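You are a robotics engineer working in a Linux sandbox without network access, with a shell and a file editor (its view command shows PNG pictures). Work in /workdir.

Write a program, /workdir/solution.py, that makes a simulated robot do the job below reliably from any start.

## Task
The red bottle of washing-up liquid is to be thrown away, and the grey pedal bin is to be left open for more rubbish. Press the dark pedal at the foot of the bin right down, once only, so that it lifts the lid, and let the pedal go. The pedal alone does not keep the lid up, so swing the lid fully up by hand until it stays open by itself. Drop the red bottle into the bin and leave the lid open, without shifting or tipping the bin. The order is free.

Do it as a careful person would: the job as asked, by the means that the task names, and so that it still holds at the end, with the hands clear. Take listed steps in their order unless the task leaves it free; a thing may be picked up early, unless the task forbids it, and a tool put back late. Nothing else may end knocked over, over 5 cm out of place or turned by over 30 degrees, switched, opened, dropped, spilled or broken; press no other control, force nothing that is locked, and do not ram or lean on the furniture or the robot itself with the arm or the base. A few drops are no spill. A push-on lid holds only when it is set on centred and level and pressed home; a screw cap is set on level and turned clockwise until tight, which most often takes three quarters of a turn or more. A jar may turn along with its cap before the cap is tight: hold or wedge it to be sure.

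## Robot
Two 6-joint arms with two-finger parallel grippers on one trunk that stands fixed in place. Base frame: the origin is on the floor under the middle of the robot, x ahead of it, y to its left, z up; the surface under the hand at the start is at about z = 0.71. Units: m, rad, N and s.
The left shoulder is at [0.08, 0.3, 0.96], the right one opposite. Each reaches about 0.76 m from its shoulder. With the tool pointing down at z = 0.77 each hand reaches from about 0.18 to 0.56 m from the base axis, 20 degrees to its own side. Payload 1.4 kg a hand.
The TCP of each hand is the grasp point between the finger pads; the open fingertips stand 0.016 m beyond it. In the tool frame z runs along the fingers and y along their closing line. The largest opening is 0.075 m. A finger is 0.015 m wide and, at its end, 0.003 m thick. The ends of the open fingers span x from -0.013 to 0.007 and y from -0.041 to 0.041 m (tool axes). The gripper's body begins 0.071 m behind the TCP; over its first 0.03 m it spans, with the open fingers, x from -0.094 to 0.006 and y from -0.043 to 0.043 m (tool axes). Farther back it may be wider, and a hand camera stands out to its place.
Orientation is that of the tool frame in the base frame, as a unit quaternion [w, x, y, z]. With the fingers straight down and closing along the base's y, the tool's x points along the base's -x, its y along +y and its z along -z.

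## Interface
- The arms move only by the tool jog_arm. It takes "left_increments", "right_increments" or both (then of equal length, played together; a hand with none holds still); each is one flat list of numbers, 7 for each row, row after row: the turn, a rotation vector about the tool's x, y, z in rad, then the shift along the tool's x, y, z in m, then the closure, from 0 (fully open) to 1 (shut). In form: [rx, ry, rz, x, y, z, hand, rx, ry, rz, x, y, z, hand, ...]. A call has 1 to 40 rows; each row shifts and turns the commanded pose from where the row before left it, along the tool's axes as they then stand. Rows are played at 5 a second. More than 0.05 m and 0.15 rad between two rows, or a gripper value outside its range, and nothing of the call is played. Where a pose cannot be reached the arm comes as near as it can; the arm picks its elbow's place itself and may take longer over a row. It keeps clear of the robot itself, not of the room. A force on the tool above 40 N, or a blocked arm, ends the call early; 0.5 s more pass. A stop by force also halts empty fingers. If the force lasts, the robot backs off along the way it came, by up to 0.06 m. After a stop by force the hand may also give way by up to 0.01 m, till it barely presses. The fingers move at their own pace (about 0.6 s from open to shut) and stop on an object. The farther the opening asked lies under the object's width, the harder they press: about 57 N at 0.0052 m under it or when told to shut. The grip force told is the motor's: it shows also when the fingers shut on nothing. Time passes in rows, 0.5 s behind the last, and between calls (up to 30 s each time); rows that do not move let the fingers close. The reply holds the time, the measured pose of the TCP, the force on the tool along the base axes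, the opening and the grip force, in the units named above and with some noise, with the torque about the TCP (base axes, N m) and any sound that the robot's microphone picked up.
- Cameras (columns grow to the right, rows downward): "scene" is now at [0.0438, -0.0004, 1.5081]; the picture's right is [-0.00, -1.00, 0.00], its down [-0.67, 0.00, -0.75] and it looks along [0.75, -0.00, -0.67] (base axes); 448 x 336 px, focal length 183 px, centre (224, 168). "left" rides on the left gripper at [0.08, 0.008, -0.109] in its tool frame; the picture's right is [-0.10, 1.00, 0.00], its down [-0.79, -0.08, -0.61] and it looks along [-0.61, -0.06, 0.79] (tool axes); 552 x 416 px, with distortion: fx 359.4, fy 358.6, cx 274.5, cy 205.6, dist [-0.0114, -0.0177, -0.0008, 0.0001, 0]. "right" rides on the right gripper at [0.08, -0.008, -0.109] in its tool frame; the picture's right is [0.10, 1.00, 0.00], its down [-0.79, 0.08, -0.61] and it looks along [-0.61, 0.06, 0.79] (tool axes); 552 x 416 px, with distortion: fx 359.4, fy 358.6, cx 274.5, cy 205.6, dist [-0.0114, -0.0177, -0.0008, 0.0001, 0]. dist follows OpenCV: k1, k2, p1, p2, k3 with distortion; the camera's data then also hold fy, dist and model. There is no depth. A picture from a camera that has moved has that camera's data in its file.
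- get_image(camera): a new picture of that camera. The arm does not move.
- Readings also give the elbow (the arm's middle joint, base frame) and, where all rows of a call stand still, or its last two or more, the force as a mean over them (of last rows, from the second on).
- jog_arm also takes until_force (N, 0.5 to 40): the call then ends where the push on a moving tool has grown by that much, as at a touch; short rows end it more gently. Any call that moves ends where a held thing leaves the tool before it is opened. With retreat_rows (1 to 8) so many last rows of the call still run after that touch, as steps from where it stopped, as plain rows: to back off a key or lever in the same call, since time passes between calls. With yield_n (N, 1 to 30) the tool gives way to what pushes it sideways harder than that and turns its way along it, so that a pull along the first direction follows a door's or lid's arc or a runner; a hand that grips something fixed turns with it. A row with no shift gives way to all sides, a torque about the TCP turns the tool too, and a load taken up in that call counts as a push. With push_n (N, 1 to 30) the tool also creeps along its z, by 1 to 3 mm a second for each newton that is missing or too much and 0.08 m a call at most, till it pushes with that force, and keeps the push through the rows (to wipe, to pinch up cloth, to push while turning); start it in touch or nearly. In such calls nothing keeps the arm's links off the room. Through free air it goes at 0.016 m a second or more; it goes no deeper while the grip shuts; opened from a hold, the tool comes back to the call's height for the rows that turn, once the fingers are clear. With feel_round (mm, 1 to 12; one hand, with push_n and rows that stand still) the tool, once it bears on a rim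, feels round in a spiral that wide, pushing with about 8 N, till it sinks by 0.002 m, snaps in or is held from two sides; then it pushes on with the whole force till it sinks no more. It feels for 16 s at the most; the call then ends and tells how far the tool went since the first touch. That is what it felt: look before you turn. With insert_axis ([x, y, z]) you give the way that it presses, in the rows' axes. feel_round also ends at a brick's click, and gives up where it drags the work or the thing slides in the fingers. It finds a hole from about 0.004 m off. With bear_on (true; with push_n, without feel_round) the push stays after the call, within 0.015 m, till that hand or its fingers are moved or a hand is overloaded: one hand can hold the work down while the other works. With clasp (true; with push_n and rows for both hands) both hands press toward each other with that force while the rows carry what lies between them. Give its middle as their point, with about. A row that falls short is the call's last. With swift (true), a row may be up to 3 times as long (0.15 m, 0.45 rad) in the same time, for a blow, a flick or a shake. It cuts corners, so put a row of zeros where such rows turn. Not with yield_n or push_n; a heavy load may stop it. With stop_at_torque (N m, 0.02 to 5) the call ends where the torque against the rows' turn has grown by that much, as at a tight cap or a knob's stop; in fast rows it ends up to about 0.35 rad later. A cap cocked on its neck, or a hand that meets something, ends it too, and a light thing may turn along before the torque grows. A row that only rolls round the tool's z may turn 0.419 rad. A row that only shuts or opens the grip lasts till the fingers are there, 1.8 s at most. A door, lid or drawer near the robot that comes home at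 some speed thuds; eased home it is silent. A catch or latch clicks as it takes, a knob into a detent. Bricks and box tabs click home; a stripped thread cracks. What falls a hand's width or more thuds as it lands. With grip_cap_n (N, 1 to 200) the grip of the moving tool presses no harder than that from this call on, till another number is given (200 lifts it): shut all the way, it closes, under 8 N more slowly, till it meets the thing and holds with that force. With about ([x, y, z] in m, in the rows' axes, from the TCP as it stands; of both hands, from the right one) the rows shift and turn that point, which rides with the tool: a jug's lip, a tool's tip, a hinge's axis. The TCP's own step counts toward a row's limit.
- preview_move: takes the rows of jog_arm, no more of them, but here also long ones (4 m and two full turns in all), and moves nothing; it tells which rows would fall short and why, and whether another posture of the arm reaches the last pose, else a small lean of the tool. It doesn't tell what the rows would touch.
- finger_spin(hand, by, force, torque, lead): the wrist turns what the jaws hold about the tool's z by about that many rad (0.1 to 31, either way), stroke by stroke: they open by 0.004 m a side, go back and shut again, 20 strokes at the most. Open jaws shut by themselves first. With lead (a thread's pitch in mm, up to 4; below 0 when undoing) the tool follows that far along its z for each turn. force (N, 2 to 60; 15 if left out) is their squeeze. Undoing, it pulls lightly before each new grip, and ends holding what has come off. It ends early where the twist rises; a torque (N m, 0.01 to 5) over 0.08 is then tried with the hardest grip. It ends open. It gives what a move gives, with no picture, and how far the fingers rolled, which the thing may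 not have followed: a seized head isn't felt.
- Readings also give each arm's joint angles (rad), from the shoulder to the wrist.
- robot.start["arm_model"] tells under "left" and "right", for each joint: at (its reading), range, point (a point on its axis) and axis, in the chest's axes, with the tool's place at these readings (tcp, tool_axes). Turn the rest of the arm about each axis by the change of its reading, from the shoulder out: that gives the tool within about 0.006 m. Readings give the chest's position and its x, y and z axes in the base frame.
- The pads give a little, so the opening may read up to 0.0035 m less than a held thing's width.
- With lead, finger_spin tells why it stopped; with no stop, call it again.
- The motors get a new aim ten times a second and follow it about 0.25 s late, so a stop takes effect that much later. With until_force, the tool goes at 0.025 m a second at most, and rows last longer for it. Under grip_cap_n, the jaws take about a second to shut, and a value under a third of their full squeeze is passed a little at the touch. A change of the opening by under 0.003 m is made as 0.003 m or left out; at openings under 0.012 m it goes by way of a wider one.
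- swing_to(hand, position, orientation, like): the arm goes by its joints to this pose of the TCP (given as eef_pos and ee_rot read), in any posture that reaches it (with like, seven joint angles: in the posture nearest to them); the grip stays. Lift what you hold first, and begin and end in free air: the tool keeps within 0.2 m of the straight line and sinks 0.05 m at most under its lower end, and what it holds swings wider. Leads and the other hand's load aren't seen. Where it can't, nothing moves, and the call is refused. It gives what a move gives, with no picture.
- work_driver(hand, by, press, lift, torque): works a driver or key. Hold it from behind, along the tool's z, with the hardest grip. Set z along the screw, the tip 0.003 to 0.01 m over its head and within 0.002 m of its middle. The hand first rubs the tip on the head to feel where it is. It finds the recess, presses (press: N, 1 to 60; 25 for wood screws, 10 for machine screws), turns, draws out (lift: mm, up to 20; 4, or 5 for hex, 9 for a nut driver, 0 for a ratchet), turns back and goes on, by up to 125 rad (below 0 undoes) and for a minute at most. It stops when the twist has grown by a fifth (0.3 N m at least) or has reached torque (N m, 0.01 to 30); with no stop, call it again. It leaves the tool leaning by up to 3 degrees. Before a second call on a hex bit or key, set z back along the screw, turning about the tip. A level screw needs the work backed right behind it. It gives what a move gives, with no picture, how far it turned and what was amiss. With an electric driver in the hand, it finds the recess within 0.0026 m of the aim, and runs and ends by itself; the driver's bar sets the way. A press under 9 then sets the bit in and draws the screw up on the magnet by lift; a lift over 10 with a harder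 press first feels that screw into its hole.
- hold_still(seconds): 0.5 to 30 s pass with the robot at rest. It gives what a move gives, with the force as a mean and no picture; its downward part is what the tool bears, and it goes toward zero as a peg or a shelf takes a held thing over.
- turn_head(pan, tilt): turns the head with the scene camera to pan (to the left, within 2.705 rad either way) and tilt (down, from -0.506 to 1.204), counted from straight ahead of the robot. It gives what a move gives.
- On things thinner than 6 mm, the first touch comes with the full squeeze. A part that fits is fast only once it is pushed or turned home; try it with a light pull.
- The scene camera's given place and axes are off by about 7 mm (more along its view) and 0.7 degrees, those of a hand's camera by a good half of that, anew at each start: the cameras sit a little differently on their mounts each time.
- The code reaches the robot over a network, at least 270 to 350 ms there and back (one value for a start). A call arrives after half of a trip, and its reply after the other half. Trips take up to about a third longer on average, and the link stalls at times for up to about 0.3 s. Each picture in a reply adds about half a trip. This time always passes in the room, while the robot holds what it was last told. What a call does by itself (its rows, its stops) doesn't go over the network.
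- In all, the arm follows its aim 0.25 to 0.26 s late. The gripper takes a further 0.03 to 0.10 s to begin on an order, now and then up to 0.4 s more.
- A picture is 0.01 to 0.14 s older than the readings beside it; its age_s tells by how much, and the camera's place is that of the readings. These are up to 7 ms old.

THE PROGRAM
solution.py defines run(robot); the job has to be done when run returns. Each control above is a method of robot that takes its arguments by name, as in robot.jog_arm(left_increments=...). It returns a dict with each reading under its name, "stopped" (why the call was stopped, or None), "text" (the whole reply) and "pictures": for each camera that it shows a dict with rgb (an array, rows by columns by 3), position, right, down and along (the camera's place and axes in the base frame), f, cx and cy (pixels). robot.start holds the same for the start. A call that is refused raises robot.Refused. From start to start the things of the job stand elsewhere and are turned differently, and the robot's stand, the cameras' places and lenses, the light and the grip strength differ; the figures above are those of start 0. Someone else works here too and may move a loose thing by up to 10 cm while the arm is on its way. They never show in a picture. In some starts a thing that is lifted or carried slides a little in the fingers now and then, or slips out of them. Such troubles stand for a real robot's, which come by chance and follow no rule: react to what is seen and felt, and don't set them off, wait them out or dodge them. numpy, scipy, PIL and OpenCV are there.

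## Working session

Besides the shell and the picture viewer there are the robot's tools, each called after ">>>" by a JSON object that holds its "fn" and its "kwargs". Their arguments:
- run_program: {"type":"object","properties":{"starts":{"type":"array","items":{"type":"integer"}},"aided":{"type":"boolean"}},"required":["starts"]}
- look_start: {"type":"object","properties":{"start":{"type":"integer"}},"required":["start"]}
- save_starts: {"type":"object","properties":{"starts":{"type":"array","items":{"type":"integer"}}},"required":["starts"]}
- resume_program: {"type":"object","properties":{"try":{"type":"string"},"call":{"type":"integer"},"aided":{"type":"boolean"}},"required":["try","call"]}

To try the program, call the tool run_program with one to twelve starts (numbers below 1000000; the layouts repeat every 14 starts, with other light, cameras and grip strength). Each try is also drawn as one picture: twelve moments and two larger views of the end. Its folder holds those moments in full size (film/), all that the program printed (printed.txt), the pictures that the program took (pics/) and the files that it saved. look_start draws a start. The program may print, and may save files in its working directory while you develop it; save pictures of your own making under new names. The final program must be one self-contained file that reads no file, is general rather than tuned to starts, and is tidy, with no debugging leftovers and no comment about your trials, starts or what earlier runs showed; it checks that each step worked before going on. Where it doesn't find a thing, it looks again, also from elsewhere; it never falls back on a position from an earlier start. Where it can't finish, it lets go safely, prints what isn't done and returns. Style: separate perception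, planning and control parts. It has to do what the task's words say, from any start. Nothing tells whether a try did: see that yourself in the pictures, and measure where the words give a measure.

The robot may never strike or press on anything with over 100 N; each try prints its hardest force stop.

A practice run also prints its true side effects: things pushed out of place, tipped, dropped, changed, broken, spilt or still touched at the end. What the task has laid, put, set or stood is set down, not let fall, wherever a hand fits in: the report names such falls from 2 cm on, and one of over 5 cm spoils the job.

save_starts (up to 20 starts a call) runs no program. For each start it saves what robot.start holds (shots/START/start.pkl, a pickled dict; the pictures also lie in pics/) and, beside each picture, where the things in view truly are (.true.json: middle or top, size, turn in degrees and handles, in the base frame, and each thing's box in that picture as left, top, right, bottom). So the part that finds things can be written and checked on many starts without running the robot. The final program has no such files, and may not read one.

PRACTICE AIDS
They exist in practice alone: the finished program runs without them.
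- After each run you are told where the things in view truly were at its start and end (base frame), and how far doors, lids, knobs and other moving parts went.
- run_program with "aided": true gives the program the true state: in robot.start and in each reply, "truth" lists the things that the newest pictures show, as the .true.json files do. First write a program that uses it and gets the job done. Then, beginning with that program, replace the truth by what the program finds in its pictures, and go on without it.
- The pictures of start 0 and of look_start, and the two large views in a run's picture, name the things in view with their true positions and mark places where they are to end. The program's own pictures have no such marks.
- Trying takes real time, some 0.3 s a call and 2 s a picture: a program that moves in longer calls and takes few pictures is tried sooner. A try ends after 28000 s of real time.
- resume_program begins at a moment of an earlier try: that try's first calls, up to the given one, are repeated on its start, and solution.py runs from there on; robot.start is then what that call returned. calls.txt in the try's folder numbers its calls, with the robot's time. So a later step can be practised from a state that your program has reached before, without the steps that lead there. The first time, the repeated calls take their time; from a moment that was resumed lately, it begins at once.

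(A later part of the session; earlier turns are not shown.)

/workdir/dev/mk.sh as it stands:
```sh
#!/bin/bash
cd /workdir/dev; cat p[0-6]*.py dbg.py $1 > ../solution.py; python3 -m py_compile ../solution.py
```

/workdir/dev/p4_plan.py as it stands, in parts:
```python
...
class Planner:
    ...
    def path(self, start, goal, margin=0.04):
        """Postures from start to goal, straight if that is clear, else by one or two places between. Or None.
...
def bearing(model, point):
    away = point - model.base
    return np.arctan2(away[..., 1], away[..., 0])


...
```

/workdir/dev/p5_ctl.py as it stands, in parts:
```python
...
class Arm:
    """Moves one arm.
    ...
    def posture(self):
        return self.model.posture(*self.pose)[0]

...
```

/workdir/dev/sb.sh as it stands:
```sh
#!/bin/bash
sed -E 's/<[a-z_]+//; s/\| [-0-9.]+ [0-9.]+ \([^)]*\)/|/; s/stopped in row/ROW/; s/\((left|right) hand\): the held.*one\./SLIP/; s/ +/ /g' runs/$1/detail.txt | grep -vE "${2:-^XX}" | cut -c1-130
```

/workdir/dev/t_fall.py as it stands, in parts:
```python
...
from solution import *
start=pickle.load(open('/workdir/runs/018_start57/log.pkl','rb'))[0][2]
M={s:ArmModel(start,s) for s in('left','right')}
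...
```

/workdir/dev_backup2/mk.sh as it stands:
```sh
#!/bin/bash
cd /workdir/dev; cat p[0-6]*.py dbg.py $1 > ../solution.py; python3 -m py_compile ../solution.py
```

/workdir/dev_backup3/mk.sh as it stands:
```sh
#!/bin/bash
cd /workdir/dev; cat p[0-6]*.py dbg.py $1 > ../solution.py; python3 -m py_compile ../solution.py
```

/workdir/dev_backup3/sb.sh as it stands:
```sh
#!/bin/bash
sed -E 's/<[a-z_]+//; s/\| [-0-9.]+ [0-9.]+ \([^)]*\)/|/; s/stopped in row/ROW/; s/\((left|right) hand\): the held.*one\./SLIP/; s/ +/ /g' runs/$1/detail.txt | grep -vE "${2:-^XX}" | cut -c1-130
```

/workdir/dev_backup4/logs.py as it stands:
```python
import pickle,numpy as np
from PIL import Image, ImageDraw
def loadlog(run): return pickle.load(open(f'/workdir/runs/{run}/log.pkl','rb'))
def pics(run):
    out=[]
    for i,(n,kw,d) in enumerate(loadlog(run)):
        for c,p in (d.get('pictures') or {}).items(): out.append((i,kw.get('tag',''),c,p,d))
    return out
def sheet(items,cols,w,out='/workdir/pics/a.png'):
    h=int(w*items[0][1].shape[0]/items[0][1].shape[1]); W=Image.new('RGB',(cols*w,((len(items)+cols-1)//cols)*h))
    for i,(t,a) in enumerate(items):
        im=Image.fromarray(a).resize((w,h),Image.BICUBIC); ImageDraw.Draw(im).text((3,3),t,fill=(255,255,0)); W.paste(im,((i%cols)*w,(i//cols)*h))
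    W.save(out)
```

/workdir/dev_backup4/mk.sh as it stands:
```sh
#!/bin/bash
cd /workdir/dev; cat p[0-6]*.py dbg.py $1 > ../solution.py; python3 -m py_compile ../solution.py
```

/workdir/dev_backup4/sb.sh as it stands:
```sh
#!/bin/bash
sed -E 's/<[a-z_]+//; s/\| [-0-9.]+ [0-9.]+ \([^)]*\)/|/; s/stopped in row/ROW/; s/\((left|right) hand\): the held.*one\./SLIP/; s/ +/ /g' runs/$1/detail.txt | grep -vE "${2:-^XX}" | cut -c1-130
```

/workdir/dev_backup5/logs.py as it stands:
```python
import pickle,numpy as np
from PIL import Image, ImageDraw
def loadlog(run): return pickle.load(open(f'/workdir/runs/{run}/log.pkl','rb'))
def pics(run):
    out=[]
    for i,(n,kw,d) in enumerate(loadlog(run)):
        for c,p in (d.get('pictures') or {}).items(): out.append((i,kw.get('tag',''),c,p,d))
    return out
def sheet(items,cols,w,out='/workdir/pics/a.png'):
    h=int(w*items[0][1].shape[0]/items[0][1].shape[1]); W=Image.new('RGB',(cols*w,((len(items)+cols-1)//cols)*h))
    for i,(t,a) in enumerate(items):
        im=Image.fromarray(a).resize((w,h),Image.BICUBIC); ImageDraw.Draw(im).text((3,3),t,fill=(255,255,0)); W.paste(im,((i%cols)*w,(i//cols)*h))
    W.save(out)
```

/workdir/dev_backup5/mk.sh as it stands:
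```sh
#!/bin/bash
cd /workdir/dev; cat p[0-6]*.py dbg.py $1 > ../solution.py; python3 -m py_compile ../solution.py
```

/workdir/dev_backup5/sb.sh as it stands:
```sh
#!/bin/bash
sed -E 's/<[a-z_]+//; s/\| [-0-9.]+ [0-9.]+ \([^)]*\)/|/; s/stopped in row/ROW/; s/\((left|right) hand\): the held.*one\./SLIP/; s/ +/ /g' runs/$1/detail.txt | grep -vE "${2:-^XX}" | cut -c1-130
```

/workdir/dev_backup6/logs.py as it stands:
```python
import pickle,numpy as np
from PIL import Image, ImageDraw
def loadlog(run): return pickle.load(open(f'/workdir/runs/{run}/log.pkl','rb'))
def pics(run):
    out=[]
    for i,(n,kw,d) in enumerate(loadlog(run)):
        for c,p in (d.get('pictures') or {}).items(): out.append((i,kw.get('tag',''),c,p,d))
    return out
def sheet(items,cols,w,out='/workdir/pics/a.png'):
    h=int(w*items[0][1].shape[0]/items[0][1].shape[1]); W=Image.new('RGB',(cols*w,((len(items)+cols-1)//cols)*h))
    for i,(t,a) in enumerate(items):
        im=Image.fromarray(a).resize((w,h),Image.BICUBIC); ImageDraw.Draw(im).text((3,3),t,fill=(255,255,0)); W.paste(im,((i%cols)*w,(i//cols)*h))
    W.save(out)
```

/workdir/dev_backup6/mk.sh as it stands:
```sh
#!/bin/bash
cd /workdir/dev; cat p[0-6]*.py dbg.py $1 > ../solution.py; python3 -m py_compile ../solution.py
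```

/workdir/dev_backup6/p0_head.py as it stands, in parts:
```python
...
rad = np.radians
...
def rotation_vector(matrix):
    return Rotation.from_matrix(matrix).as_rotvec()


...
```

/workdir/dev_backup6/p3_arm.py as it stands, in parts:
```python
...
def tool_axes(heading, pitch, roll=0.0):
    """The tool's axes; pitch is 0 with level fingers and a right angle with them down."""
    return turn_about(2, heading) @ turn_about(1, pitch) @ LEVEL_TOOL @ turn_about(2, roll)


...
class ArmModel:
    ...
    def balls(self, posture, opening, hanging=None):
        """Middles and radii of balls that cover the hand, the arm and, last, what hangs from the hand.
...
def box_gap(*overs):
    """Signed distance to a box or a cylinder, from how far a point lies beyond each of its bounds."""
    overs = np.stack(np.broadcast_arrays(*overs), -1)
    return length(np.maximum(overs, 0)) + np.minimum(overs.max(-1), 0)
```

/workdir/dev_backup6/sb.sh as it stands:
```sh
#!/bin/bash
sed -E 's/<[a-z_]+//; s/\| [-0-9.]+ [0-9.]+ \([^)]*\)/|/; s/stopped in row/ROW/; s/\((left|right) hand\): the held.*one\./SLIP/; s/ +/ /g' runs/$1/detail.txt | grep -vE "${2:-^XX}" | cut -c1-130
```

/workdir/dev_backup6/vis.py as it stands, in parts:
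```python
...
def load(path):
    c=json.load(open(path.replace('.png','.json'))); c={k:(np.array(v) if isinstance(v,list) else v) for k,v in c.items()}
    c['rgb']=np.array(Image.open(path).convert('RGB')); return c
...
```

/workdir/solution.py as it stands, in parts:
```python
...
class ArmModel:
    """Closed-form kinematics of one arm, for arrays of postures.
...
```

```bash
cd /workdir && for s in 56 57 68; do echo == $s; dev/sb.sh 030_start$s | awk '$1>=62' | awk '/move_fallen|carry|bring|let_go.*thud/ || (/grip_bottle/ && !/w 7[45] /) || / cap /&&0' | cut -c1-118 | tail -34; done
```

```text
== 56
81 grip_bottle l 161.6 454,368,732 miss 1,1,1 off 1,-6,-3 L0.0 F 0,-1,0 w 30 | ('479,289,735', 90) 
82 move_fallen_bottle l 162.9 455,368,733 miss 0,1,0 off 1,-6,-3 L-3.1 F 5,2,-3 w 30 | ('479,289,735', 90) 
83 move_fallen_bottle l 169.5 542,347,828 miss -41,-170,78 off -1,-4,-6 L-3.1 F 4,1,-2 w 30 | ('530,280,788', 58) 
84 move_fallen_bottle l 176.2 570,255,890 miss -69,-78,15 off -1,0,-7 L-3.1 F 6,-1,-1 w 30 | ('545,228,819', 28) 
85 move_fallen_bottle l 182.9 506,180,917 miss -5,-3,-12 off 3,2,-6 L-3.1 F 1,1,1 w 30 | ('511,186,824', 3) 
86 carry_bottle l 184.6 505,177,918 miss -4,0,-13 off 3,2,-6 L-6.2 F 3,-1,-5 w 30 | ('510,184,824', 3) 
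87 carry_bottle l 188.7 503,177,979 miss -1,0,1 off 3,2,-6 L-6.2 F 1,1,-9 w 30 | ('505,184,884', 4) 
90 bring_into_bin l 201.6 526,-80,1329 miss 2,-6,-17 off 4,-2,-5 L-6.2 F -4,2,-9 w 29 | ('549,-90,1223', 13) 
91 bring_into_bin l 203.0 527,-85,1317 miss 1,-1,-5 off 4,-2,-5 L-6.2 F 0,1,-4 w 29 | ('548,-92,1211', 11) 
92 bring_into_bin l 206.1 544,-103,1205 miss -1,4,-13 off 3,-2,-6 L-6.2 F 0,0,-3 w 29 | ('550,-96,1099', 1) 
93 let_go l 207.6 545,-103,1240 miss -2,5,-48 off 4,-2,-6 L-6.2 F 0,0,-2 w 75 | ('547,-92,847', 2) thud
== 57
100 move_fallen_bottle l 194.1 375,216,737 miss -3,2,-4 off 0,6,-8 L-3.1 F -2,0,12 w 74 | ('328,200,735', 90) 
101 move_fallen_bottle l 201.0 393,179,738 miss 4,-5,-5 off -4,5,-8 L-3.1 F -5,2,1 w 74 | ('366,137,735', 90) 
131 grip_bottle l 268.4 369,89,729 miss 5,-2,4 off -14,-3,2 L0.0 F -2,1,1 w 39 | ('439,156,735', 90) 
132 move_fallen_bottle l 269.6 369,88,730 miss 4,-1,3 off -14,-3,2 L-3.1 F 2,0,-1 w 39 | ('440,156,735', 90) 
133 move_fallen_bottle l 273.4 327,136,730 miss 0,2,3 off -14,2,2 L-3.1 F 4,0,-4 w 38 | ('416,176,735', 90) 
154 grip_bottle l 314.7 343,144,735 miss -11,4,-2 off -7,9,5 L0.0 F -2,0,0 w 30 | ('418,174,735', 90) 
155 move_fallen_bottle l 315.9 343,144,735 miss -12,4,-2 off -7,9,5 L-3.1 F -1,-2,-3 w 30 | ('418,174,735', 90) 
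156 move_fallen_bottle l 323.3 421,101,824 miss 64,160,79 off -9,7,5 L-3.1 F -6,0,0 w 30 | ('463,154,782', 62) 
157 move_fallen_bottle l 330.7 507,155,890 miss -22,106,13 off -11,3,4 L-3.1 F 1,0,-1 w 30 | ('511,190,817', 31) 
158 move_fallen_bottle l 338.2 484,258,897 miss 2,3,6 off -12,-3,2 L-3.1 F 0,0,-2 w 30 | ('489,255,823', 2) 
159 carry_bottle l 339.6 486,259,904 miss -1,2,-1 off -12,-3,1 L-6.2 F -2,0,-5 w 30 | ('494,256,831', 2) 
160 carry_bottle l 343.7 486,259,975 miss 0,2,3 off -12,-3,1 L-6.2 F 0,-1,-8 w 30 | ('493,256,902', 2) 
163 bring_into_bin l 357.3 516,-76,1326 miss 0,-4,-14 off -11,-5,0 L-6.2 F -6,4,-11 w 30 | ('527,-87,1253', 12) 
164 bring_into_bin l 358.6 514,-80,1322 miss 2,0,-10 off -11,-5,0 L-6.2 F 4,-2,0 w 30 | ('524,-90,1248', 11) 
165 bring_into_bin l 361.8 527,-93,1183 miss -3,7,-1 off -11,-5,1 L-6.2 F 3,-3,-3 w 30 | ('523,-93,1106', 3) 
166 let_go l 363.1 524,-91,1236 miss 0,4,-54 off -11,-5,1 L-6.2 F -1,1,-3 w 75 | ('481,-73,848', 17) thud
== 68
81 grip_bottle l 174.1 555,140,736 miss 0,-1,0 off -3,-4,-3 L0.0 F -1,0,1 w 72 | ('581,120,735', 90) 
82 move_fallen_bottle l 175.6 556,140,736 miss 0,-1,-1 off -3,-4,-3 L-3.1 F -1,1,0 w 72 | ('582,120,735', 90) 
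83 move_fallen_bottle l 180.8 460,259,735 miss -5,6,0 off -5,-3,-3 L-3.1 F 4,-2,-6 w 72 | ('479,229,735', 90) 
103 grip_bottle l 221.1 503,151,733 miss 0,-1,0 off -14,-10,-17 L0.0 F 6,-2,-1 w 30 | ('479,230,735', 90) 
104 move_fallen_bottle l 222.3 504,152,735 miss 0,-2,-2 off -14,-9,-17 L-3.1 F 0,0,-2 w 30 | ('479,230,735', 90) 
105 move_fallen_bottle l 226.1 537,151,780 miss 5,107,125 off -11,-14,-16 L-3.1 F 1,0,0 w 0 ROW 13 (left hand): the he
106 move_fallen_bottle l 227.9 537,151,780 miss 5,107,125 off -11,-14,-16 L-3.1 F 1,-1,1 w 0 | ('482,232,735', 90) 
125 grip_bottle l 265.8 508,151,732 miss 0,-1,1 off -16,-10,-15 L0.0 F 4,-2,0 w 30 | ('481,232,735', 90) 
126 move_fallen_bottle l 267.1 507,150,733 miss 0,0,0 off -16,-10,-15 L-3.1 F 12,-5,-4 w 30 | ('481,232,735', 90) 
127 move_fallen_bottle l 271.2 547,153,793 miss -9,101,112 off -12,-15,-14 L-3.1 F -2,0,0 w 0 ROW 15 (left hand): the 
128 move_fallen_bottle l 273.1 547,153,793 miss -9,101,112 off -12,-15,-14 L-3.1 F 0,-1,0 w 0 | ('495,238,735', 90) 
146 grip_bottle l 310.0 533,156,734 miss 0,2,-1 off -10,-8,-9 L0.0 F -8,3,1 w 30 | ('495,238,735', 90) 
147 move_fallen_bottle l 311.3 534,156,735 miss -1,2,-2 off -10,-8,-9 L-3.1 F -1,0,-1 w 30 | ('495,238,735', 90) 
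148 move_fallen_bottle l 313.3 498,159,731 miss -5,-1,2 off -10,-8,-9 L-3.1 F 6,-1,-4 w 30 | ('459,242,735', 90) 
166 grip_bottle l 348.5 500,162,734 miss 0,-1,-1 off -11,-3,-1 L0.0 F -6,2,2 w 29 | ('459,242,735', 90) 
167 move_fallen_bottle l 349.7 500,163,734 miss 0,-1,-1 off -11,-3,-2 L-3.1 F -6,2,-1 w 29 | ('459,242,735', 90) 
168 move_fallen_bottle l 355.7 518,182,841 miss -99,87,64 off -10,-5,-4 L-3.1 F 0,0,0 w 0 ROW 24 (left hand): the held
169 move_fallen_bottle l 357.5 518,182,841 miss -99,87,64 off -10,-5,-4 L-3.1 F 1,0,0 w 0 | ('473,243,735', 90) 
188 grip_bottle l 395.9 513,171,733 miss -1,-1,0 off -12,-11,-19 L0.0 F 1,0,1 w 30 | ('474,243,735', 90) 
189 move_fallen_bottle l 397.2 513,171,735 miss -1,-1,-2 off -12,-11,-19 L-3.1 F 9,-2,-2 w 30 | ('473,243,736', 90) 
190 move_fallen_bottle l 404.2 570,246,819 miss -92,0,87 off 4,-19,-16 L-3.1 F 6,-1,-2 w 30 | ('508,286,786', 59) 
191 move_fallen_bottle l 411.2 536,299,880 miss -58,-53,26 off 19,-13,-10 L-3.1 F 3,1,-4 w 30 | ('489,309,820', 27) 
192 move_fallen_bottle l 418.3 476,247,898 miss 2,-1,8 off 25,1,0 L-3.1 F -2,1,-2 w 30 | ('461,263,827', 5) 
193 carry_bottle l 419.8 480,246,908 miss -2,0,-2 off 25,1,1 L-6.2 F -1,1,-8 w 30 | ('467,260,837', 7) 
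194 carry_bottle l 423.9 479,246,978 miss -1,0,3 off 25,1,1 L-6.2 F 1,0,-8 w 30 | ('467,260,906', 7) 
197 bring_into_bin l 437.4 508,-80,1323 miss 4,-7,-11 off 4,-25,3 L-6.2 F 3,-3,-1 w 30 | ('514,-76,1252', 10) 
198 bring_into_bin l 438.6 512,-87,1309 miss -1,0,3 off 4,-25,3 L-6.2 F -7,5,-14 w 30 | ('517,-81,1238', 8) 
199 bring_into_bin l 441.8 523,-99,1183 miss -4,6,-1 off 4,-25,-1 L-6.2 F 2,-2,-3 w 30 | ('517,-83,1111', 3) 
200 let_go l 443.3 523,-99,1235 miss -4,6,-53 off 4,-25,2 L-6.2 F -1,1,-4 w 75 | ('492,-52,848', 16) thud
```

>>> {"fn": "run_program", "kwargs": {"starts": [61,71,74,75,77,79], "aided": true}}

```text
start 61: the program ran to its end; ended at 148 s after 73 calls; force stops 0; side effects: none; picture: runs/031_start61/film.png
truly, at the start (base frame, m): pedal middle [0.4, -0.1, 0.749], turned to -0.0 degrees (shut 0.0, open 6.0); pedal bin lid middle [0.549, -0.1, 1.073], turned to -0.0 degrees (shut 0.0, open 94.0); washing-up liquid middle [0.516, 0.098, 0.822], turned 163.0 degrees; pedal bin middle [0.55, -0.1, 0.882], turned -90.0 degrees; black tin lid middle [0.558, -0.385, 0.727], turned -90.0 degrees; black polish tin middle [0.558, -0.385, 0.719], turned -90.0 degrees; nail brush middle [0.56, -0.495, 0.727], turned -102.0 degrees; right desk drawer middle [0.411, -0.49, 0.615], slid to 0.0 (shut 0.0, open 0.26); sticker middle [0.712, -0.23, 0.71], turned -80.0 degrees; sponge middle [0.558, -0.615, 0.726]; left desk drawer middle [0.411, 0.01, 0.615], slid to 0.0 (shut 0.0, open 0.26); right trainer middle [0.762, 0.139, 0.758], turned -29.0 degrees; yellow toothbrush middle [0.757, -0.114, 0.718], turned 20.0 degrees
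truly, at the end (base frame, m): pedal middle [0.4, -0.101, 0.749], turned to -0.0 degrees (shut 0.0, open 6.0); pedal bin lid middle [0.698, -0.101, 1.184], turned to 94.0 degrees (shut 0.0, open 94.0); washing-up liquid middle [0.451, 0.033, 0.735], turned 140.0 degrees; pedal bin middle [0.55, -0.101, 0.882], turned -90.0 degrees; black tin lid middle [0.558, -0.385, 0.727], turned -90.0 degrees; black polish tin middle [0.558, -0.385, 0.719], turned -90.0 degrees; nail brush middle [0.56, -0.495, 0.727], turned -102.0 degrees; right desk drawer middle [0.411, -0.49, 0.615], slid to 0.0 (shut 0.0, open 0.26)
truly, parts that move: pedal turns from 0 (shut) to 6 (open) degrees: -0 at the start, -0 to 6.5 on the way, -0 at the end; pedal bin lid turns from 0 (shut) to 94 (open) degrees: -0 at the start, -0 to 94 on the way, 94 at the end; right desk drawer slides from 0 (shut) to 260 (open) mm: 0 at the start, 0 to 0 on the way, 0 at the end; left desk drawer slides from 0 (shut) to 260 (open) mm: 0 at the start, 0 to 0 on the way, 0 at the end
topple 261
lies ([0.451, 0.033, 0.735], 140.0, 90)
Not done: the bottle is not known to be in the bin. The reason: no hand has room to take the bottle to the bin.

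start 71: the program ran to its end; ended at 473 s after 213 calls; force stops 0; side effects: none; picture: runs/031_start71/film.png
truly, at the start (base frame, m): pedal middle [0.4, -0.1, 0.749], turned to -0.0 degrees (shut 0.0, open 6.0); pedal bin lid middle [0.549, -0.1, 1.073], turned to -0.0 degrees (shut 0.0, open 94.0); washing-up liquid middle [0.461, 0.228, 0.822], turned -97.0 degrees; pedal bin middle [0.55, -0.1, 0.882], turned -90.0 degrees; black tin lid middle [0.558, -0.385, 0.727], turned -90.0 degrees; black polish tin middle [0.558, -0.385, 0.719], turned -90.0 degrees; nail brush middle [0.56, -0.495, 0.727], turned -102.0 degrees; right desk drawer middle [0.411, -0.49, 0.615], slid to 0.0 (shut 0.0, open 0.26); sticker middle [0.712, -0.23, 0.71], turned -80.0 degrees; sponge middle [0.558, -0.615, 0.726]; left desk drawer middle [0.411, 0.01, 0.615], slid to 0.0 (shut 0.0, open 0.26); right trainer middle [0.762, 0.139, 0.758], turned -29.0 degrees; yellow toothbrush middle [0.757, -0.114, 0.718], turned 20.0 degrees
truly, at the end (base frame, m): pedal middle [0.4, -0.1, 0.749], turned to -0.0 degrees (shut 0.0, open 6.0); pedal bin lid middle [0.698, -0.1, 1.184], turned to 94.0 degrees (shut 0.0, open 94.0); washing-up liquid middle [0.51, -0.082, 0.847], turned -125.0 degrees; pedal bin middle [0.55, -0.1, 0.882], turned -90.0 degrees; black tin lid middle [0.558, -0.385, 0.727], turned -90.0 degrees; black polish tin middle [0.558, -0.385, 0.719], turned -90.0 degrees; nail brush middle [0.56, -0.495, 0.727], turned -102.0 degrees; right desk drawer middle [0.411, -0.49, 0.615], slid to 0.0 (shut 0.0, open 0.26)
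truly, parts that move: pedal turns from 0 (shut) to 6 (open) degrees: -0 at the start, -0 to 6.5 on the way, -0 at the end; pedal bin lid turns from 0 (shut) to 94 (open) degrees: -0 at the start, -0 to 94 on the way, 94 at the end; right desk drawer slides from 0 (shut) to 260 (open) mm: 0 at the start, 0 to 0 on the way, 0 at the end; left desk drawer slides from 0 (shut) to 260 (open) mm: 0 at the start, 0 to 0 on the way, 0 at the end; lamp head turns from 0 (shut) to 30 (open) degrees: 0.1 at the start, 0.1 to 0.1 on the way, 0.1 at the end
topple 338
lies ([0.571, 0.21, 0.78], -98.0, 63)
Trouble with the bottle: it is not where it was seen.
Trouble with the bottle: it is not where it was seen.
Trouble with the bottle: the fingers did not shut on it where they should.
Trouble with the bottle: it is not where it was seen.
Trouble with the bottle: the left arm was stopped: stopped in row 22 (left hand): the held thing left the tool; the commanded pose is now the measured one.
Trouble with the bottle: the left arm was stopped: stopped in row 14 (left hand): the held thing left the tool; the commanded pose is now the measured one.
The bottle is in the bin and the lid stands open.

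start 74: the program ran to its end; ended at 202 s after 96 calls; force stops 0; side effects: none; picture: runs/031_start74/film.png
truly, at the start (base frame, m): pedal middle [0.4, -0.1, 0.749], turned to -0.0 degrees (shut 0.0, open 6.0); pedal bin lid middle [0.549, -0.1, 1.073], turned to -0.0 degrees (shut 0.0, open 94.0); washing-up liquid middle [0.466, 0.152, 0.822], turned -112.0 degrees; pedal bin middle [0.55, -0.1, 0.882], turned -90.0 degrees; black tin lid middle [0.558, -0.385, 0.727], turned -90.0 degrees; black polish tin middle [0.558, -0.385, 0.719], turned -90.0 degrees; nail brush middle [0.56, -0.495, 0.727], turned -102.0 degrees; right desk drawer middle [0.411, -0.49, 0.615], slid to 0.0 (shut 0.0, open 0.26); sticker middle [0.712, -0.23, 0.71], turned -80.0 degrees; sponge middle [0.558, -0.615, 0.726]; left desk drawer middle [0.411, 0.01, 0.615], slid to 0.0 (shut 0.0, open 0.26); right trainer middle [0.762, 0.139, 0.758], turned -29.0 degrees; yellow toothbrush middle [0.757, -0.114, 0.718], turned 20.0 degrees
truly, at the end (base frame, m): pedal middle [0.4, -0.1, 0.749], turned to -0.0 degrees (shut 0.0, open 6.0); pedal bin lid middle [0.698, -0.1, 1.184], turned to 94.0 degrees (shut 0.0, open 94.0); washing-up liquid middle [0.559, -0.113, 0.847], turned -133.0 degrees; pedal bin middle [0.55, -0.1, 0.882], turned -90.0 degrees; black tin lid middle [0.558, -0.385, 0.727], turned -90.0 degrees; black polish tin middle [0.558, -0.385, 0.719], turned -90.0 degrees; nail brush middle [0.56, -0.495, 0.727], turned -102.0 degrees; right desk drawer middle [0.411, -0.49, 0.615], slid to 0.0 (shut 0.0, open 0.26)
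truly, parts that move: pedal turns from 0 (shut) to 6 (open) degrees: -0 at the start, -0 to 6.5 on the way, -0 at the end; pedal bin lid turns from 0 (shut) to 94 (open) degrees: -0 at the start, -0 to 94 on the way, 94 at the end; right desk drawer slides from 0 (shut) to 260 (open) mm: 0 at the start, 0 to 0 on the way, 0 at the end; left desk drawer slides from 0 (shut) to 260 (open) mm: 0 at the start, 0 to 0 on the way, 0 at the end
topple 0
lies ([0.466, 0.152, 0.823], -113.0, 0)
The bottle is in the bin and the lid stands open.

start 75: the program ran to its end; ended at 149 s after 73 calls; force stops 0; side effects: none; picture: runs/031_start75/film.png
truly, at the start (base frame, m): pedal middle [0.4, -0.1, 0.749], turned to -0.0 degrees (shut 0.0, open 6.0); pedal bin lid middle [0.549, -0.1, 1.073], turned to -0.0 degrees (shut 0.0, open 94.0); washing-up liquid middle [0.516, 0.098, 0.822], turned 163.0 degrees; pedal bin middle [0.55, -0.1, 0.882], turned -90.0 degrees; black tin lid middle [0.558, -0.385, 0.727], turned -90.0 degrees; black polish tin middle [0.558, -0.385, 0.719], turned -90.0 degrees; nail brush middle [0.56, -0.495, 0.727], turned -102.0 degrees; right desk drawer middle [0.411, -0.49, 0.615], slid to 0.0 (shut 0.0, open 0.26); sticker middle [0.712, -0.23, 0.71], turned -80.0 degrees; sponge middle [0.558, -0.615, 0.726]; left desk drawer middle [0.411, 0.01, 0.615], slid to 0.0 (shut 0.0, open 0.26); right trainer middle [0.762, 0.139, 0.758], turned -29.0 degrees; yellow toothbrush middle [0.757, -0.114, 0.718], turned 20.0 degrees
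truly, at the end (base frame, m): pedal middle [0.403, -0.101, 0.721], turned to 6.5 degrees (shut 0.0, open 6.0); pedal bin lid middle [0.7, -0.103, 1.184], turned to 94.0 degrees (shut 0.0, open 94.0); washing-up liquid middle [0.458, 0.039, 0.735], turned 149.0 degrees; pedal bin middle [0.552, -0.102, 0.882], turned -90.0 degrees; black tin lid middle [0.558, -0.385, 0.727], turned -90.0 degrees; black polish tin middle [0.558, -0.385, 0.719], turned -90.0 degrees; nail brush middle [0.56, -0.495, 0.727], turned -102.0 degrees; right desk drawer middle [0.411, -0.49, 0.615], slid to 0.0 (shut 0.0, open 0.26)
truly, parts that move: pedal turns from 0 (shut) to 6 (open) degrees: -0 at the start, -0 to 6.5 on the way, 6.5 at the end; pedal bin lid turns from 0 (shut) to 94 (open) degrees: -0 at the start, -0 to 94 on the way, 94 at the end; right desk drawer slides from 0 (shut) to 260 (open) mm: 0 at the start, 0 to 0 on the way, 0 at the end; left desk drawer slides from 0 (shut) to 260 (open) mm: 0 at the start, 0 to 0 on the way, 0 at the end
topple 288
lies ([0.458, 0.039, 0.735], 149.0, 90)
Not done: the bottle is not known to be in the bin. The reason: no hand has room to take the bottle to the bin.

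start 77: the program ran to its end; ended at 148 s after 74 calls; force stops 0; side effects: none; picture: runs/031_start77/film.png
truly, at the start (base frame, m): pedal middle [0.4, -0.1, 0.749], turned to -0.0 degrees (shut 0.0, open 6.0); pedal bin lid middle [0.549, -0.1, 1.073], turned to -0.0 degrees (shut 0.0, open 94.0); washing-up liquid middle [0.513, 0.164, 0.822], turned -24.0 degrees; pedal bin middle [0.55, -0.1, 0.882], turned -90.0 degrees; black tin lid middle [0.558, -0.385, 0.727], turned -90.0 degrees; black polish tin middle [0.558, -0.385, 0.719], turned -90.0 degrees; nail brush middle [0.56, -0.495, 0.727], turned -102.0 degrees; right desk drawer middle [0.411, -0.49, 0.615], slid to 0.0 (shut 0.0, open 0.26); sticker middle [0.712, -0.23, 0.71], turned -80.0 degrees; sponge middle [0.558, -0.615, 0.726]; left desk drawer middle [0.411, 0.01, 0.615], slid to 0.0 (shut 0.0, open 0.26); right trainer middle [0.762, 0.139, 0.758], turned -29.0 degrees; yellow toothbrush middle [0.757, -0.114, 0.718], turned 20.0 degrees
truly, at the end (base frame, m): pedal middle [0.401, -0.101, 0.721], turned to 6.5 degrees (shut 0.0, open 6.0); pedal bin lid middle [0.698, -0.1, 1.184], turned to 94.0 degrees (shut 0.0, open 94.0); washing-up liquid middle [0.454, 0.037, 0.736], turned -25.0 degrees; pedal bin middle [0.55, -0.1, 0.882], turned -90.0 degrees; black tin lid middle [0.558, -0.385, 0.727], turned -90.0 degrees; black polish tin middle [0.558, -0.385, 0.719], turned -90.0 degrees; nail brush middle [0.56, -0.495, 0.727], turned -102.0 degrees; right desk drawer middle [0.411, -0.49, 0.615], slid to 0.0 (shut 0.0, open 0.26)
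truly, parts that move: pedal turns from 0 (shut) to 6 (open) degrees: -0 at the start, -0 to 6.5 on the way, 6.5 at the end; pedal bin lid turns from 0 (shut) to 94 (open) degrees: -0 at the start, -0 to 94 on the way, 94 at the end; right desk drawer slides from 0 (shut) to 260 (open) mm: 0 at the start, 0 to 0 on the way, 0 at the end; left desk drawer slides from 0 (shut) to 260 (open) mm: 0 at the start, 0 to 0 on the way, 0 at the end
topple 253
lies ([0.454, 0.037, 0.736], -25.0, 90)
Not done: the bottle is not known to be in the bin. The reason: no hand has room to take the bottle to the bin.

start 79: the program ran to its end; ended at 244 s after 114 calls; force stops 0; side effects: none; picture: runs/031_start79/film.png
truly, at the start (base frame, m): pedal middle [0.4, -0.1, 0.749], turned to -0.0 degrees (shut 0.0, open 6.0); pedal bin lid middle [0.549, -0.1, 1.073], turned to -0.0 degrees (shut 0.0, open 94.0); washing-up liquid middle [0.436, 0.21, 0.822], turned 50.0 degrees; pedal bin middle [0.55, -0.1, 0.882], turned -90.0 degrees; black tin lid middle [0.558, -0.385, 0.727], turned -90.0 degrees; black polish tin middle [0.558, -0.385, 0.719], turned -90.0 degrees; nail brush middle [0.56, -0.495, 0.727], turned -102.0 degrees; right desk drawer middle [0.411, -0.49, 0.615], slid to 0.0 (shut 0.0, open 0.26); sticker middle [0.712, -0.23, 0.71], turned -80.0 degrees; sponge middle [0.558, -0.615, 0.726]; left desk drawer middle [0.411, 0.01, 0.615], slid to 0.0 (shut 0.0, open 0.26); right trainer middle [0.762, 0.139, 0.758], turned -29.0 degrees; yellow toothbrush middle [0.757, -0.114, 0.718], turned 20.0 degrees
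truly, at the end (base frame, m): pedal middle [0.4, -0.1, 0.749], turned to -0.0 degrees (shut 0.0, open 6.0); pedal bin lid middle [0.698, -0.1, 1.184], turned to 94.0 degrees (shut 0.0, open 94.0); washing-up liquid middle [0.337, 0.293, 0.735], turned 47.0 degrees; pedal bin middle [0.55, -0.1, 0.882], turned -90.0 degrees; black tin lid middle [0.558, -0.385, 0.727], turned -90.0 degrees; black polish tin middle [0.558, -0.385, 0.719], turned -90.0 degrees; nail brush middle [0.56, -0.495, 0.727], turned -102.0 degrees; right desk drawer middle [0.411, -0.49, 0.615], slid to 0.0 (shut 0.0, open 0.26)
truly, parts that move: pedal turns from 0 (shut) to 6 (open) degrees: -0 at the start, -0 to 6.5 on the way, -0 at the end; pedal bin lid turns from 0 (shut) to 94 (open) degrees: -0 at the start, -0 to 94 on the way, 94 at the end; right desk drawer slides from 0 (shut) to 260 (open) mm: 0 at the start, 0 to 0 on the way, 0 at the end; left desk drawer slides from 0 (shut) to 260 (open) mm: 0 at the start, 0 to 0 on the way, 0 at the end
topple 168
lies ([0.337, 0.293, 0.735], 47.0, 90)
Trouble with the bottle: the left hand did not get to its place.
Trouble with the bottle: the left hand did not get to its place.
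Trouble with the bottle: the left hand did not get to its place.
Not done: the bottle is not known to be in the bin. The reason: the left hand did not get to its place.
```

```bash
cd /workdir && dev/sb.sh 031_start79 | awk '$1>=64' | cut -c1-125 | head -60; python3 - <<'E'
import sys; sys.path.insert(0,'dev')
from logs import *
L=loadlog('031_start79')
print(np.round(L[0][2]['arm_model']['left']['range'],2).tolist())
for i,(n,kw,d) in enumerate(L):
    if i>=68 and n!='get_image' and i<90: print(i,n,np.round(d['left_joint angles'],2), [l for l in d['text'].split('\n') if 'reach' in l or 'short' in l][:1])
E
```

```text
 bottle None
64 travel l 130.5 270,330,978 miss 0,0,2 off -14,-1,-13 L0.0 F -2,-1,-1 w 0 | ('337,293,735', 90) 
65 withdraw l 131.6 283,331,991 miss 0,1,2 off 0,0,0 L0.0 F -3,-1,-2 w 0 | ('337,293,735', 90) 
 67 bottle [ 0.28 0.35 0.735 136.022 90.625] 63 [0.84 0.65 0.81 0.7 ] [ 0. 0. -5.7 -0.1 0.2 0. ]
68 grip_bottle l 135.7 283,331,991 miss 1,1,2 off 0,0,0 L0.0 F -2,0,-2 w 75 | ('337,293,735', 90) 
69 travel l 142.5 288,342,835 miss 1,0,-1 off 0,0,0 L0.0 F 0,-1,1 w 75 | ('337,293,735', 90) 
 70 cap [ 0.278 0.362 0.735 136.352 90.744] 76 [0.93 0.8 0.77 0. ] [ 0.7 -3.3 -4.5 -0.2 -0.8 -0.2]
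71 grip_bottle l 146.0 282,359,800 miss -4,3,-7 off 3,-4,-4 L0.0 F 1,-2,3 w 75 | ('337,293,735', 90) 
 72 cap [ 0.276 0.357 0.735 136.349 90.577] 77 [0.93 0.84 0.77 0. ] [ 1.9 -5.2 4.7 -1.6 -1.5 -0.3]
73 grip_bottle l 149.2 284,352,807 miss -6,4,-44 off 7,-11,5 L0.0 F -1,-1,2 w 75 | ('337,293,735', 90) 
 74 cap [ 0.278 0.353 0.735 136.126 90.556] 79 [0.92 0.8 0.78 0. ] [ 2.3 -6. 4.3 -2.2 -2. -0.3]
75 grip_bottle l 152.4 286,349,806 miss -4,0,-73 off 9,-14,5 L0.0 F 0,0,3 w 75 | ('337,293,735', 90) 
76 let_go l 153.4 286,349,806 miss 0,0,0 off 9,-14,5 L0.0 F 0,-1,2 w 75 | ('337,293,735', 90) 
77 let_go l 155.3 286,349,806 miss 0,0,0 off 9,-14,5 L0.0 F 1,0,1 w 75 | ('337,293,735', 90) 
78 back_off l 159.3 278,356,960 miss 1,0,5 off 9,-14,5 L0.0 F 1,-1,-2 w 75 | ('337,293,735', 90) 
 79 bottle [ 0.28 0.35 0.735 135.983 90.571] 62 [0.86 0.61 0.81 0.69] [ 0. 0. -5.7 -0.1 0.2 0. ]
80 travel l 168.3 267,330,978 miss 3,0,2 off -17,4,0 L0.0 F 0,1,-2 w 75 | ('337,293,735', 90) 
81 withdraw l 169.3 285,326,978 miss 2,0,2 off 0,0,0 L0.0 F -1,0,-1 w 75 | ('337,293,735', 90) 
 82 bottle [ 0.28 0.35 0.735 135.991 90.527] 63 [0.87 0.67 0.81 0.68] [ 0. 0. -5.7 -0.1 0.2 0. ]
83 grip_bottle l 172.5 285,326,978 miss 2,0,2 off 0,0,0 L0.0 F -2,1,-1 w 75 | ('337,293,735', 90) 
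84 travel l 179.2 290,343,835 miss -1,-1,-1 off 0,0,0 L0.0 F 0,0,2 w 75 | ('337,293,735', 90) 
 85 cap [ 0.277 0.362 0.735 136.282 90.667] 75 [0.94 0.78 0.77 0. ] [ 0.8 -3.2 -4.2 -0.3 -0.6 -0.1]
86 grip_bottle l 182.8 281,355,804 miss -4,7,-11 off 3,-4,-4 L0.0 F 0,-2,2 w 75 | ('337,293,735', 90) 
 87 cap [ 0.278 0.358 0.735 136.252 90.453] 78 [0.91 0.83 0.78 0. ] [ 1.6 -5.3 2.3 -1.3 -1.7 -0.2]
88 grip_bottle l 185.9 285,350,808 miss -6,6,-45 off 7,-10,3 L0.0 F 0,-1,1 w 75 | ('337,293,735', 90) 
 89 cap [ 0.278 0.356 0.735 136.173 90.604] 78 [0.91 0.82 0.76 0. ] [ 2. -7. 4.1 -1.4 -1.9 -0.3]
90 grip_bottle l 189.1 286,348,807 miss -4,5,-74 off 9,-12,5 L0.0 F 0,-1,2 w 75 | ('337,293,735', 90) 
91 let_go l 190.1 286,348,807 miss 0,0,0 off 9,-12,5 L0.0 F 1,-2,2 w 75 | ('337,293,735', 90) 
92 let_go l 192.0 287,348,806 miss 0,0,1 off 9,-12,5 L0.0 F 0,0,1 w 75 | ('337,293,735', 90) 
93 back_off l 196.0 278,353,959 miss 1,2,6 off 9,-12,5 L0.0 F -1,0,-3 w 75 | ('337,293,735', 90) 
 94 bottle [ 0.28 0.35 0.735 136.017 90.555] 62 [0.88 0.62 0.82 0.68] [ 0. 0. -5.7 -0.1 0.2 0. ]
95 travel l 204.8 267,329,977 miss 3,1,3 off -15,2,1 L0.0 F -1,0,0 w 75 | ('337,293,735', 90) 
96 withdraw l 205.9 284,327,978 miss 2,0,2 off 0,0,0 L0.0 F 1,2,-1 w 75 | ('337,293,735', 90) 
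 97 bottle [ 0.28 0.35 0.735 136.055 90.585] 62 [0.84 0.65 0.8 0.69] [ 0. 0. -5.7 -0.1 0.2 0. ]
98 grip_bottle l 209.0 284,327,978 miss 2,0,2 off 0,0,0 L0.0 F -2,0,-2 w 75 | ('337,293,735', 90) 
99 travel l 215.7 289,342,836 miss -1,0,-2 off 0,0,0 L0.0 F 1,0,1 w 75 | ('337,293,735', 90) 
 100 cap [ 0.277 0.362 0.735 136.307 90.714] 77 [0.93 0.79 0.78 0. ] [ 0.7 -3.2 -4.5 -0.2 -0.7 -0.1]
101 grip_bottle l 219.2 281,358,799 miss -4,4,-7 off 3,-4,-4 L0.0 F 1,-1,1 w 75 | ('337,293,735', 90) 
 102 cap [ 0.278 0.357 0.735 136.256 90.436] 77 [0.92 0.79 0.78 0. ] [ 1.3 -5.2 4. -1.6 -2. -0.2]
103 grip_bottle l 222.2 286,351,809 miss -6,4,-46 off 8,-11,5 L0.0 F 0,0,1 w 75 | ('337,293,735', 90) 
 104 cap [ 0.279 0.355 0.735 136.207 90.643] 78 [0.92 0.8 0.78 0. ] [ 1.6 -6.6 4.6 -1.8 -2.2 -0.3]
105 grip_bottle l 225.4 287,349,809 miss -4,2,-76 off 9,-13,6 L0.0 F 1,0,1 w 75 | ('337,293,735', 90) 
106 let_go l 226.4 287,349,809 miss 0,0,0 off 9,-13,6 L0.0 F 0,0,1 w 75 | ('337,293,735', 90) 
107 let_go l 228.3 287,349,809 miss 0,0,0 off 9,-13,6 L0.0 F 1,0,1 w 75 | ('337,293,735', 90) 
108 back_off l 229.6 287,349,809 miss -8,7,159 off 9,-13,6 L0.0 F 1,-1,2 w 75 | ('337,293,735', 90) 
 109 bottle [ 0.28 0.35 0.735 135.853 90.353] 58 [0.61 0.39 0.82 0.69] [ 0. 0. -5.7 -0.1 0.2 0. ]
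110 travel l 238.4 269,329,976 miss 1,1,4 off -16,3,1 L0.0 F -1,0,-2 w 75 | ('337,293,735', 90) 
111 withdraw l 239.4 286,327,977 miss 1,0,3 off 0,0,0 L0.0 F 0,1,-2 w 75 | ('337,293,735', 90) 
 112 bottle [ 0.28 0.35 0.735 136.048 90.597] 64 [0.87 0.66 0.82 0.69] [ 0. 0. -5.7 -0.1 0.2 0. ]
113 travel r 242.8 271,-331,980 miss -1,1,0 off 0,0,0 L0.0 F 0,0,0 w 0 | ('337,293,735', 90) 
114 withdraw r 243.9 271,-331,980 miss -1,1,0 off 0,0,0 L0.0 F 0,0,0 w 0 | ('337,293,735', 90) 
[[-2.58, 3.02], [-1.54, 2.06], [0.0, 0.0], [0.03, 3.05], [-1.54, 1.54], [0.03, 3.11], [-2.06, 2.06]]
68 jog_arm [-0.12 -0.18  0.    1.92  1.22  1.56 -0.14] []
69 jog_arm [-0.42 -0.08  0.    2.54  0.65  1.5   1.94] []
71 jog_arm [-0.52  0.04  0.    2.59  0.5   1.5   1.87] ["left hand out of reach, approached as far as the arm can: row 4 (row 4: the arm would meet the robot's body; short by 0.003 m and 0.0 rad)"]
73 jog_arm [-0.52  0.05  0.    2.59  0.48  1.5   1.87] ["left hand out of reach, approached as far as the arm can: row 2 (row 2: the arm would meet the robot's body; short by 0.012 m and 0.0 rad)"]
75 jog_arm [-0.52  0.05  0.    2.6   0.48  1.5   1.87] ["left hand out of reach, approached as far as the arm can: row 2 (row 2: the arm would meet the robot's body; short by 0.008 m and 0.0 rad)"]
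76 jog_arm [-0.52  0.05  0.    2.6   0.48  1.5   1.87] []
77 hold_still [-0.52  0.05  0.    2.6   0.48  1.5   1.87] []
78 jog_arm [-0.58 -0.26  0.    2.16  1.24  1.5   1.81] []
80 jog_arm [-0.13 -0.21  0.    2.    1.13  1.53 -0.11] []
81 swing_to [-0.12 -0.21  0.    2.    1.13  1.53 -0.11] []
83 jog_arm [-0.12 -0.21  0.    2.    1.13  1.53 -0.11] []
84 jog_arm [-0.42 -0.07  0.    2.53  0.65  1.49  1.95] []
86 jog_arm [-0.51  0.01  0.    2.59  0.52  1.49  1.88] ["left hand out of reach, approached as far as the arm can: row 4 (row 4: the arm would meet the robot's body; short by 0.009 m and 0.0 rad)"]
88 jog_arm [-0.51  0.03  0.    2.6   0.5   1.49  1.87] ["left hand out of reach, approached as far as the arm can: row 2 (row 2: the arm would meet the robot's body; short by 0.012 m and 0.0 rad)"]
```

```bash
cd /workdir && cat > dev/r_probe.py <<'E'

def run(robot):
    arm=Arm(robot,'left'); M=arm.model; rng=np.random.default_rng(1); out=[]
    p0,R0=arm.read_pose
    while len(out)<420:
        p=np.array([rng.uniform(0.2,0.42),rng.uniform(-0.05,0.5),rng.uniform(0.73,0.93)])
        T=tool_axes(bearing(M,p)+rad(rng.uniform(-120,120)),rad(rng.uniform(0,105)))
        q,sp=M.posture(p,T)
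        if sp<0.1: continue
        mid,r=M.balls(q,0.075)
        g=(box_gap(mid[:,0]-0.15,mid[:,2]-0.88)-r).min()
        if not -0.01<g<0.075: continue
        up=np.array([p[0]+0.08,p[1],p[2]+0.1])
        rows=[*rotation_vector(R0.T@T),*((up-p0)@R0),0.0, 0,0,0,*((p-up)@T),0.0]
        d=robot.preview_move(left_increments=[float(x) for x in rows])
        out.append((p,T,q,g,d['text']))
    pickle.dump(out,open('probe.pkl','wb'))
E
dev/mk.sh r_probe.py
```

```text
(no output)
```

>>> {"fn": "run_program", "kwargs": {"starts": [79], "aided": true}}

```text
start 79: the program ran to its end; ended at 148 s after 420 calls; force stops 0; side effects: none; picture: runs/032_start79/film.png
truly, at the start (base frame, m): pedal middle [0.4, -0.1, 0.749], turned to -0.0 degrees (shut 0.0, open 6.0); pedal bin lid middle [0.549, -0.1, 1.073], turned to -0.0 degrees (shut 0.0, open 94.0); washing-up liquid middle [0.436, 0.21, 0.822], turned 50.0 degrees; pedal bin middle [0.55, -0.1, 0.882], turned -90.0 degrees; black tin lid middle [0.558, -0.385, 0.727], turned -90.0 degrees; black polish tin middle [0.558, -0.385, 0.719], turned -90.0 degrees; nail brush middle [0.56, -0.495, 0.727], turned -102.0 degrees; right desk drawer middle [0.411, -0.49, 0.615], slid to 0.0 (shut 0.0, open 0.26); sticker middle [0.712, -0.23, 0.71], turned -80.0 degrees; sponge middle [0.558, -0.615, 0.726]; left desk drawer middle [0.411, 0.01, 0.615], slid to 0.0 (shut 0.0, open 0.26); right trainer middle [0.762, 0.139, 0.758], turned -29.0 degrees; yellow toothbrush middle [0.757, -0.114, 0.718], turned 20.0 degrees
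truly, at the end (base frame, m): pedal middle [0.4, -0.1, 0.749], turned to -0.0 degrees (shut 0.0, open 6.0); pedal bin lid middle [0.549, -0.1, 1.073], turned to -0.0 degrees (shut 0.0, open 94.0); washing-up liquid middle [0.436, 0.21, 0.822], turned 50.0 degrees; pedal bin middle [0.55, -0.1, 0.882], turned -90.0 degrees; black tin lid middle [0.558, -0.385, 0.727], turned -90.0 degrees; black polish tin middle [0.558, -0.385, 0.719], turned -90.0 degrees; nail brush middle [0.56, -0.495, 0.727], turned -102.0 degrees; right desk drawer middle [0.411, -0.49, 0.615], slid to 0.0 (shut 0.0, open 0.26); sticker middle [0.712, -0.23, 0.71], turned -80.0 degrees; sponge middle [0.558, -0.615, 0.726]; left desk drawer middle [0.411, 0.01, 0.615], slid to 0.0 (shut 0.0, open 0.26); right trainer middle [0.762, 0.139, 0.758], turned -29.0 degrees; yellow toothbrush middle [0.757, -0.114, 0.718], turned 20.0 degrees
truly, parts that move: pedal turns from 0 (shut) to 6 (open) degrees: -0 at the start, -0 to -0 on the way, -0 at the end; pedal bin lid turns from 0 (shut) to 94 (open) degrees: -0 at the start, -0 to -0 on the way, -0 at the end; right desk drawer slides from 0 (shut) to 260 (open) mm: 0 at the start, 0 to 0 on the way, 0 at the end; left desk drawer slides from 0 (shut) to 260 (open) mm: 0 at the start, 0 to 0 on the way, 0 at the end
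```

```bash
cd /workdir && cat > dev/t_probe.py <<'E'
import sys,pickle,os,re,collections; sys.path.insert(0,'/workdir'); os.chdir('/tmp')
from solution import *
O=pickle.load(open('/workdir/runs/032_start79/probe.pkl','rb'))
start=pickle.load(open('/workdir/runs/018_start57/log.pkl','rb'))[0][2]; M=ArmModel(start,'left')
print(collections.Counter(re.sub(r'[-0-9.]+','#',t)[:170] for *_,t in O).most_common(6))
bad=np.array(['body' in t for *_,t in O]); g=np.array([o[3] for o in O])
for lo in np.arange(-0.01,0.075,0.01): m=(g>=lo)&(g<lo+0.01); print(round(lo,2),m.sum(),bad[m].sum())
for (p,T,q,gg,t),b in zip(O,bad):
    if b and gg>0.012:
        mid,r=M.balls(q,0.075); G=box_gap(mid[:,0]-0.15,mid[:,2]-0.88)-r; k=G.argmin()
        print(p.round(2),q.round(1),round(gg,3),k,mid[k].round(2),re.findall(r'short by ([0-9.]+)',t))
E
python3 dev/t_probe.py | cut -c1-900 | head -50
```

```text
[('every row is in reach', 388), ("left hand would fall short: row # (row #: the arm would meet the robot's body; short by # m and # rad; no clear posture reaches the last pose from here; it does with the ", 18), ('left hand would fall short: row # (row #: joint # at its end (# is at the shoulder); short by # m and # rad; another posture of the arm reaches the last pose)', 11), ('left hand would fall short: row #, # (row #: joint # at its end (# is at the shoulder); short by # m and # rad; another posture of the arm reaches the last pose)', 2), ("left hand would fall short: row # (row #: the arm would meet the robot's body; short by # m and # rad; no clear posture reaches the last pose from here)", 1)]
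-0.01 32 11
0.0 40 6
0.01 52 0
0.02 44 1
0.03 58 0
0.04 62 1
0.05 47 0
0.06 59 0
0.07 26 0
[0.28 0.25 0.91] [-0.3 -0.8  2.7  0.4  0.  -0. ] 0.027 33 [0.13 0.28 0.93] ['0.005']
[0.22 0.24 0.88] [-0.4 -0.4  2.5  0.8 -0.   0.1] 0.043 6 [0.19 0.2  0.91] ['0.017']
```

```bash
cd /workdir && dev/sb.sh 031_start71 | awk '$1>=62' | awk '/move_fallen/ || (/grip_bottle/ && !/w 7[45] /)' | cut -c1-118 | tail -22; cat > /tmp/v.py <<'E'
import sys; sys.path.insert(0,'dev')
from logs import *
it=[]
for run in ('030_start68','031_start71','030_start56','030_start57'):
    L=loadlog(run); P={i:p for i,t,c,p,d in pics(run) if c=='left'}
    for i,(n,kw,d) in enumerate(L):
        if kw.get('tag','').startswith('move_fallen') and L[i-1][1].get('tag','').startswith('grip') and d['left_width']<0.05:
            j=max(k for k in P if k<i); slip=any(L[k][2].get('stopped') for k in range(i,i+4))
            it.append((f'{run} {j} {"SLIP" if slip else "ok"}',P[j]['rgb'][60:330,120:480]))
sheet(it,4,380)
E
python3 /tmp/v.py
```

```text
122 grip_bottle l 257.0 581,225,736 miss -1,1,-1 off 7,11,0 L0.0 F -1,1,10 w 72 | ('615,225,735', 90) 
123 move_fallen_bottle l 258.2 580,225,736 miss -1,1,-1 off 7,11,0 L-3.1 F -8,0,1 w 72 | ('614,226,735', 90) 
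124 move_fallen_bottle l 263.5 565,250,734 miss -35,23,1 off 1,13,0 L-3.1 F 0,-1,-3 w 72 | ('593,263,735', 90) 
125 move_fallen_bottle l 268.7 535,268,734 miss -6,5,1 off -6,12,0 L-3.1 F 2,-1,-4 w 72 | ('551,295,735', 91) 
153 grip_bottle l 329.9 508,318,731 miss -1,1,2 off 5,6,3 L0.0 F -3,-1,1 w 29 | ('487,230,735', 90) 
154 move_fallen_bottle l 331.1 509,318,732 miss -2,1,1 off 5,6,3 L-3.1 F -1,-1,-2 w 29 | ('487,230,735', 90) 
155 move_fallen_bottle l 336.6 556,278,814 miss -100,-156,90 off 5,3,6 L-3.1 F 0,0,-1 w 0 ROW 22 (left hand): the held
156 move_fallen_bottle l 338.4 556,278,814 miss -100,-156,90 off 5,3,6 L-3.1 F 1,0,1 w 0 | ('505,214,735', 90) 
174 grip_bottle l 375.1 537,301,731 miss 3,0,2 off -3,9,3 L0.0 F 0,1,2 w 29 | ('505,214,735', 90) 
175 move_fallen_bottle l 376.4 538,301,732 miss 2,0,1 off -3,9,3 L-3.1 F 10,1,-1 w 29 | ('505,214,735', 90) 
176 move_fallen_bottle l 380.4 558,283,774 miss -118,-165,130 off -3,9,4 L-3.1 F -1,-1,-1 w 0 ROW 14 (left hand): the 
177 move_fallen_bottle l 382.2 558,283,774 miss -118,-165,130 off -3,9,4 L-3.1 F 1,0,0 w 0 | ('513,211,735', 90) 
196 grip_bottle l 419.8 555,286,731 miss 2,0,2 off 0,13,-5 L0.0 F 8,0,1 w 34 | ('514,211,735', 90) 
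197 move_fallen_bottle l 421.1 555,286,732 miss 1,0,1 off 0,13,-6 L-3.1 F 0,0,-2 w 34 | ('514,211,735', 90) 
198 move_fallen_bottle l 429.9 637,181,855 miss -49,-55,52 off 7,12,4 L-3.1 F 3,0,-3 w 33 | ('579,145,804', 45) 
199 move_fallen_bottle l 438.8 587,125,898 miss 1,1,8 off 6,7,11 L-3.1 F 0,-1,-1 w 33 | ('571,117,823', 1) 
```

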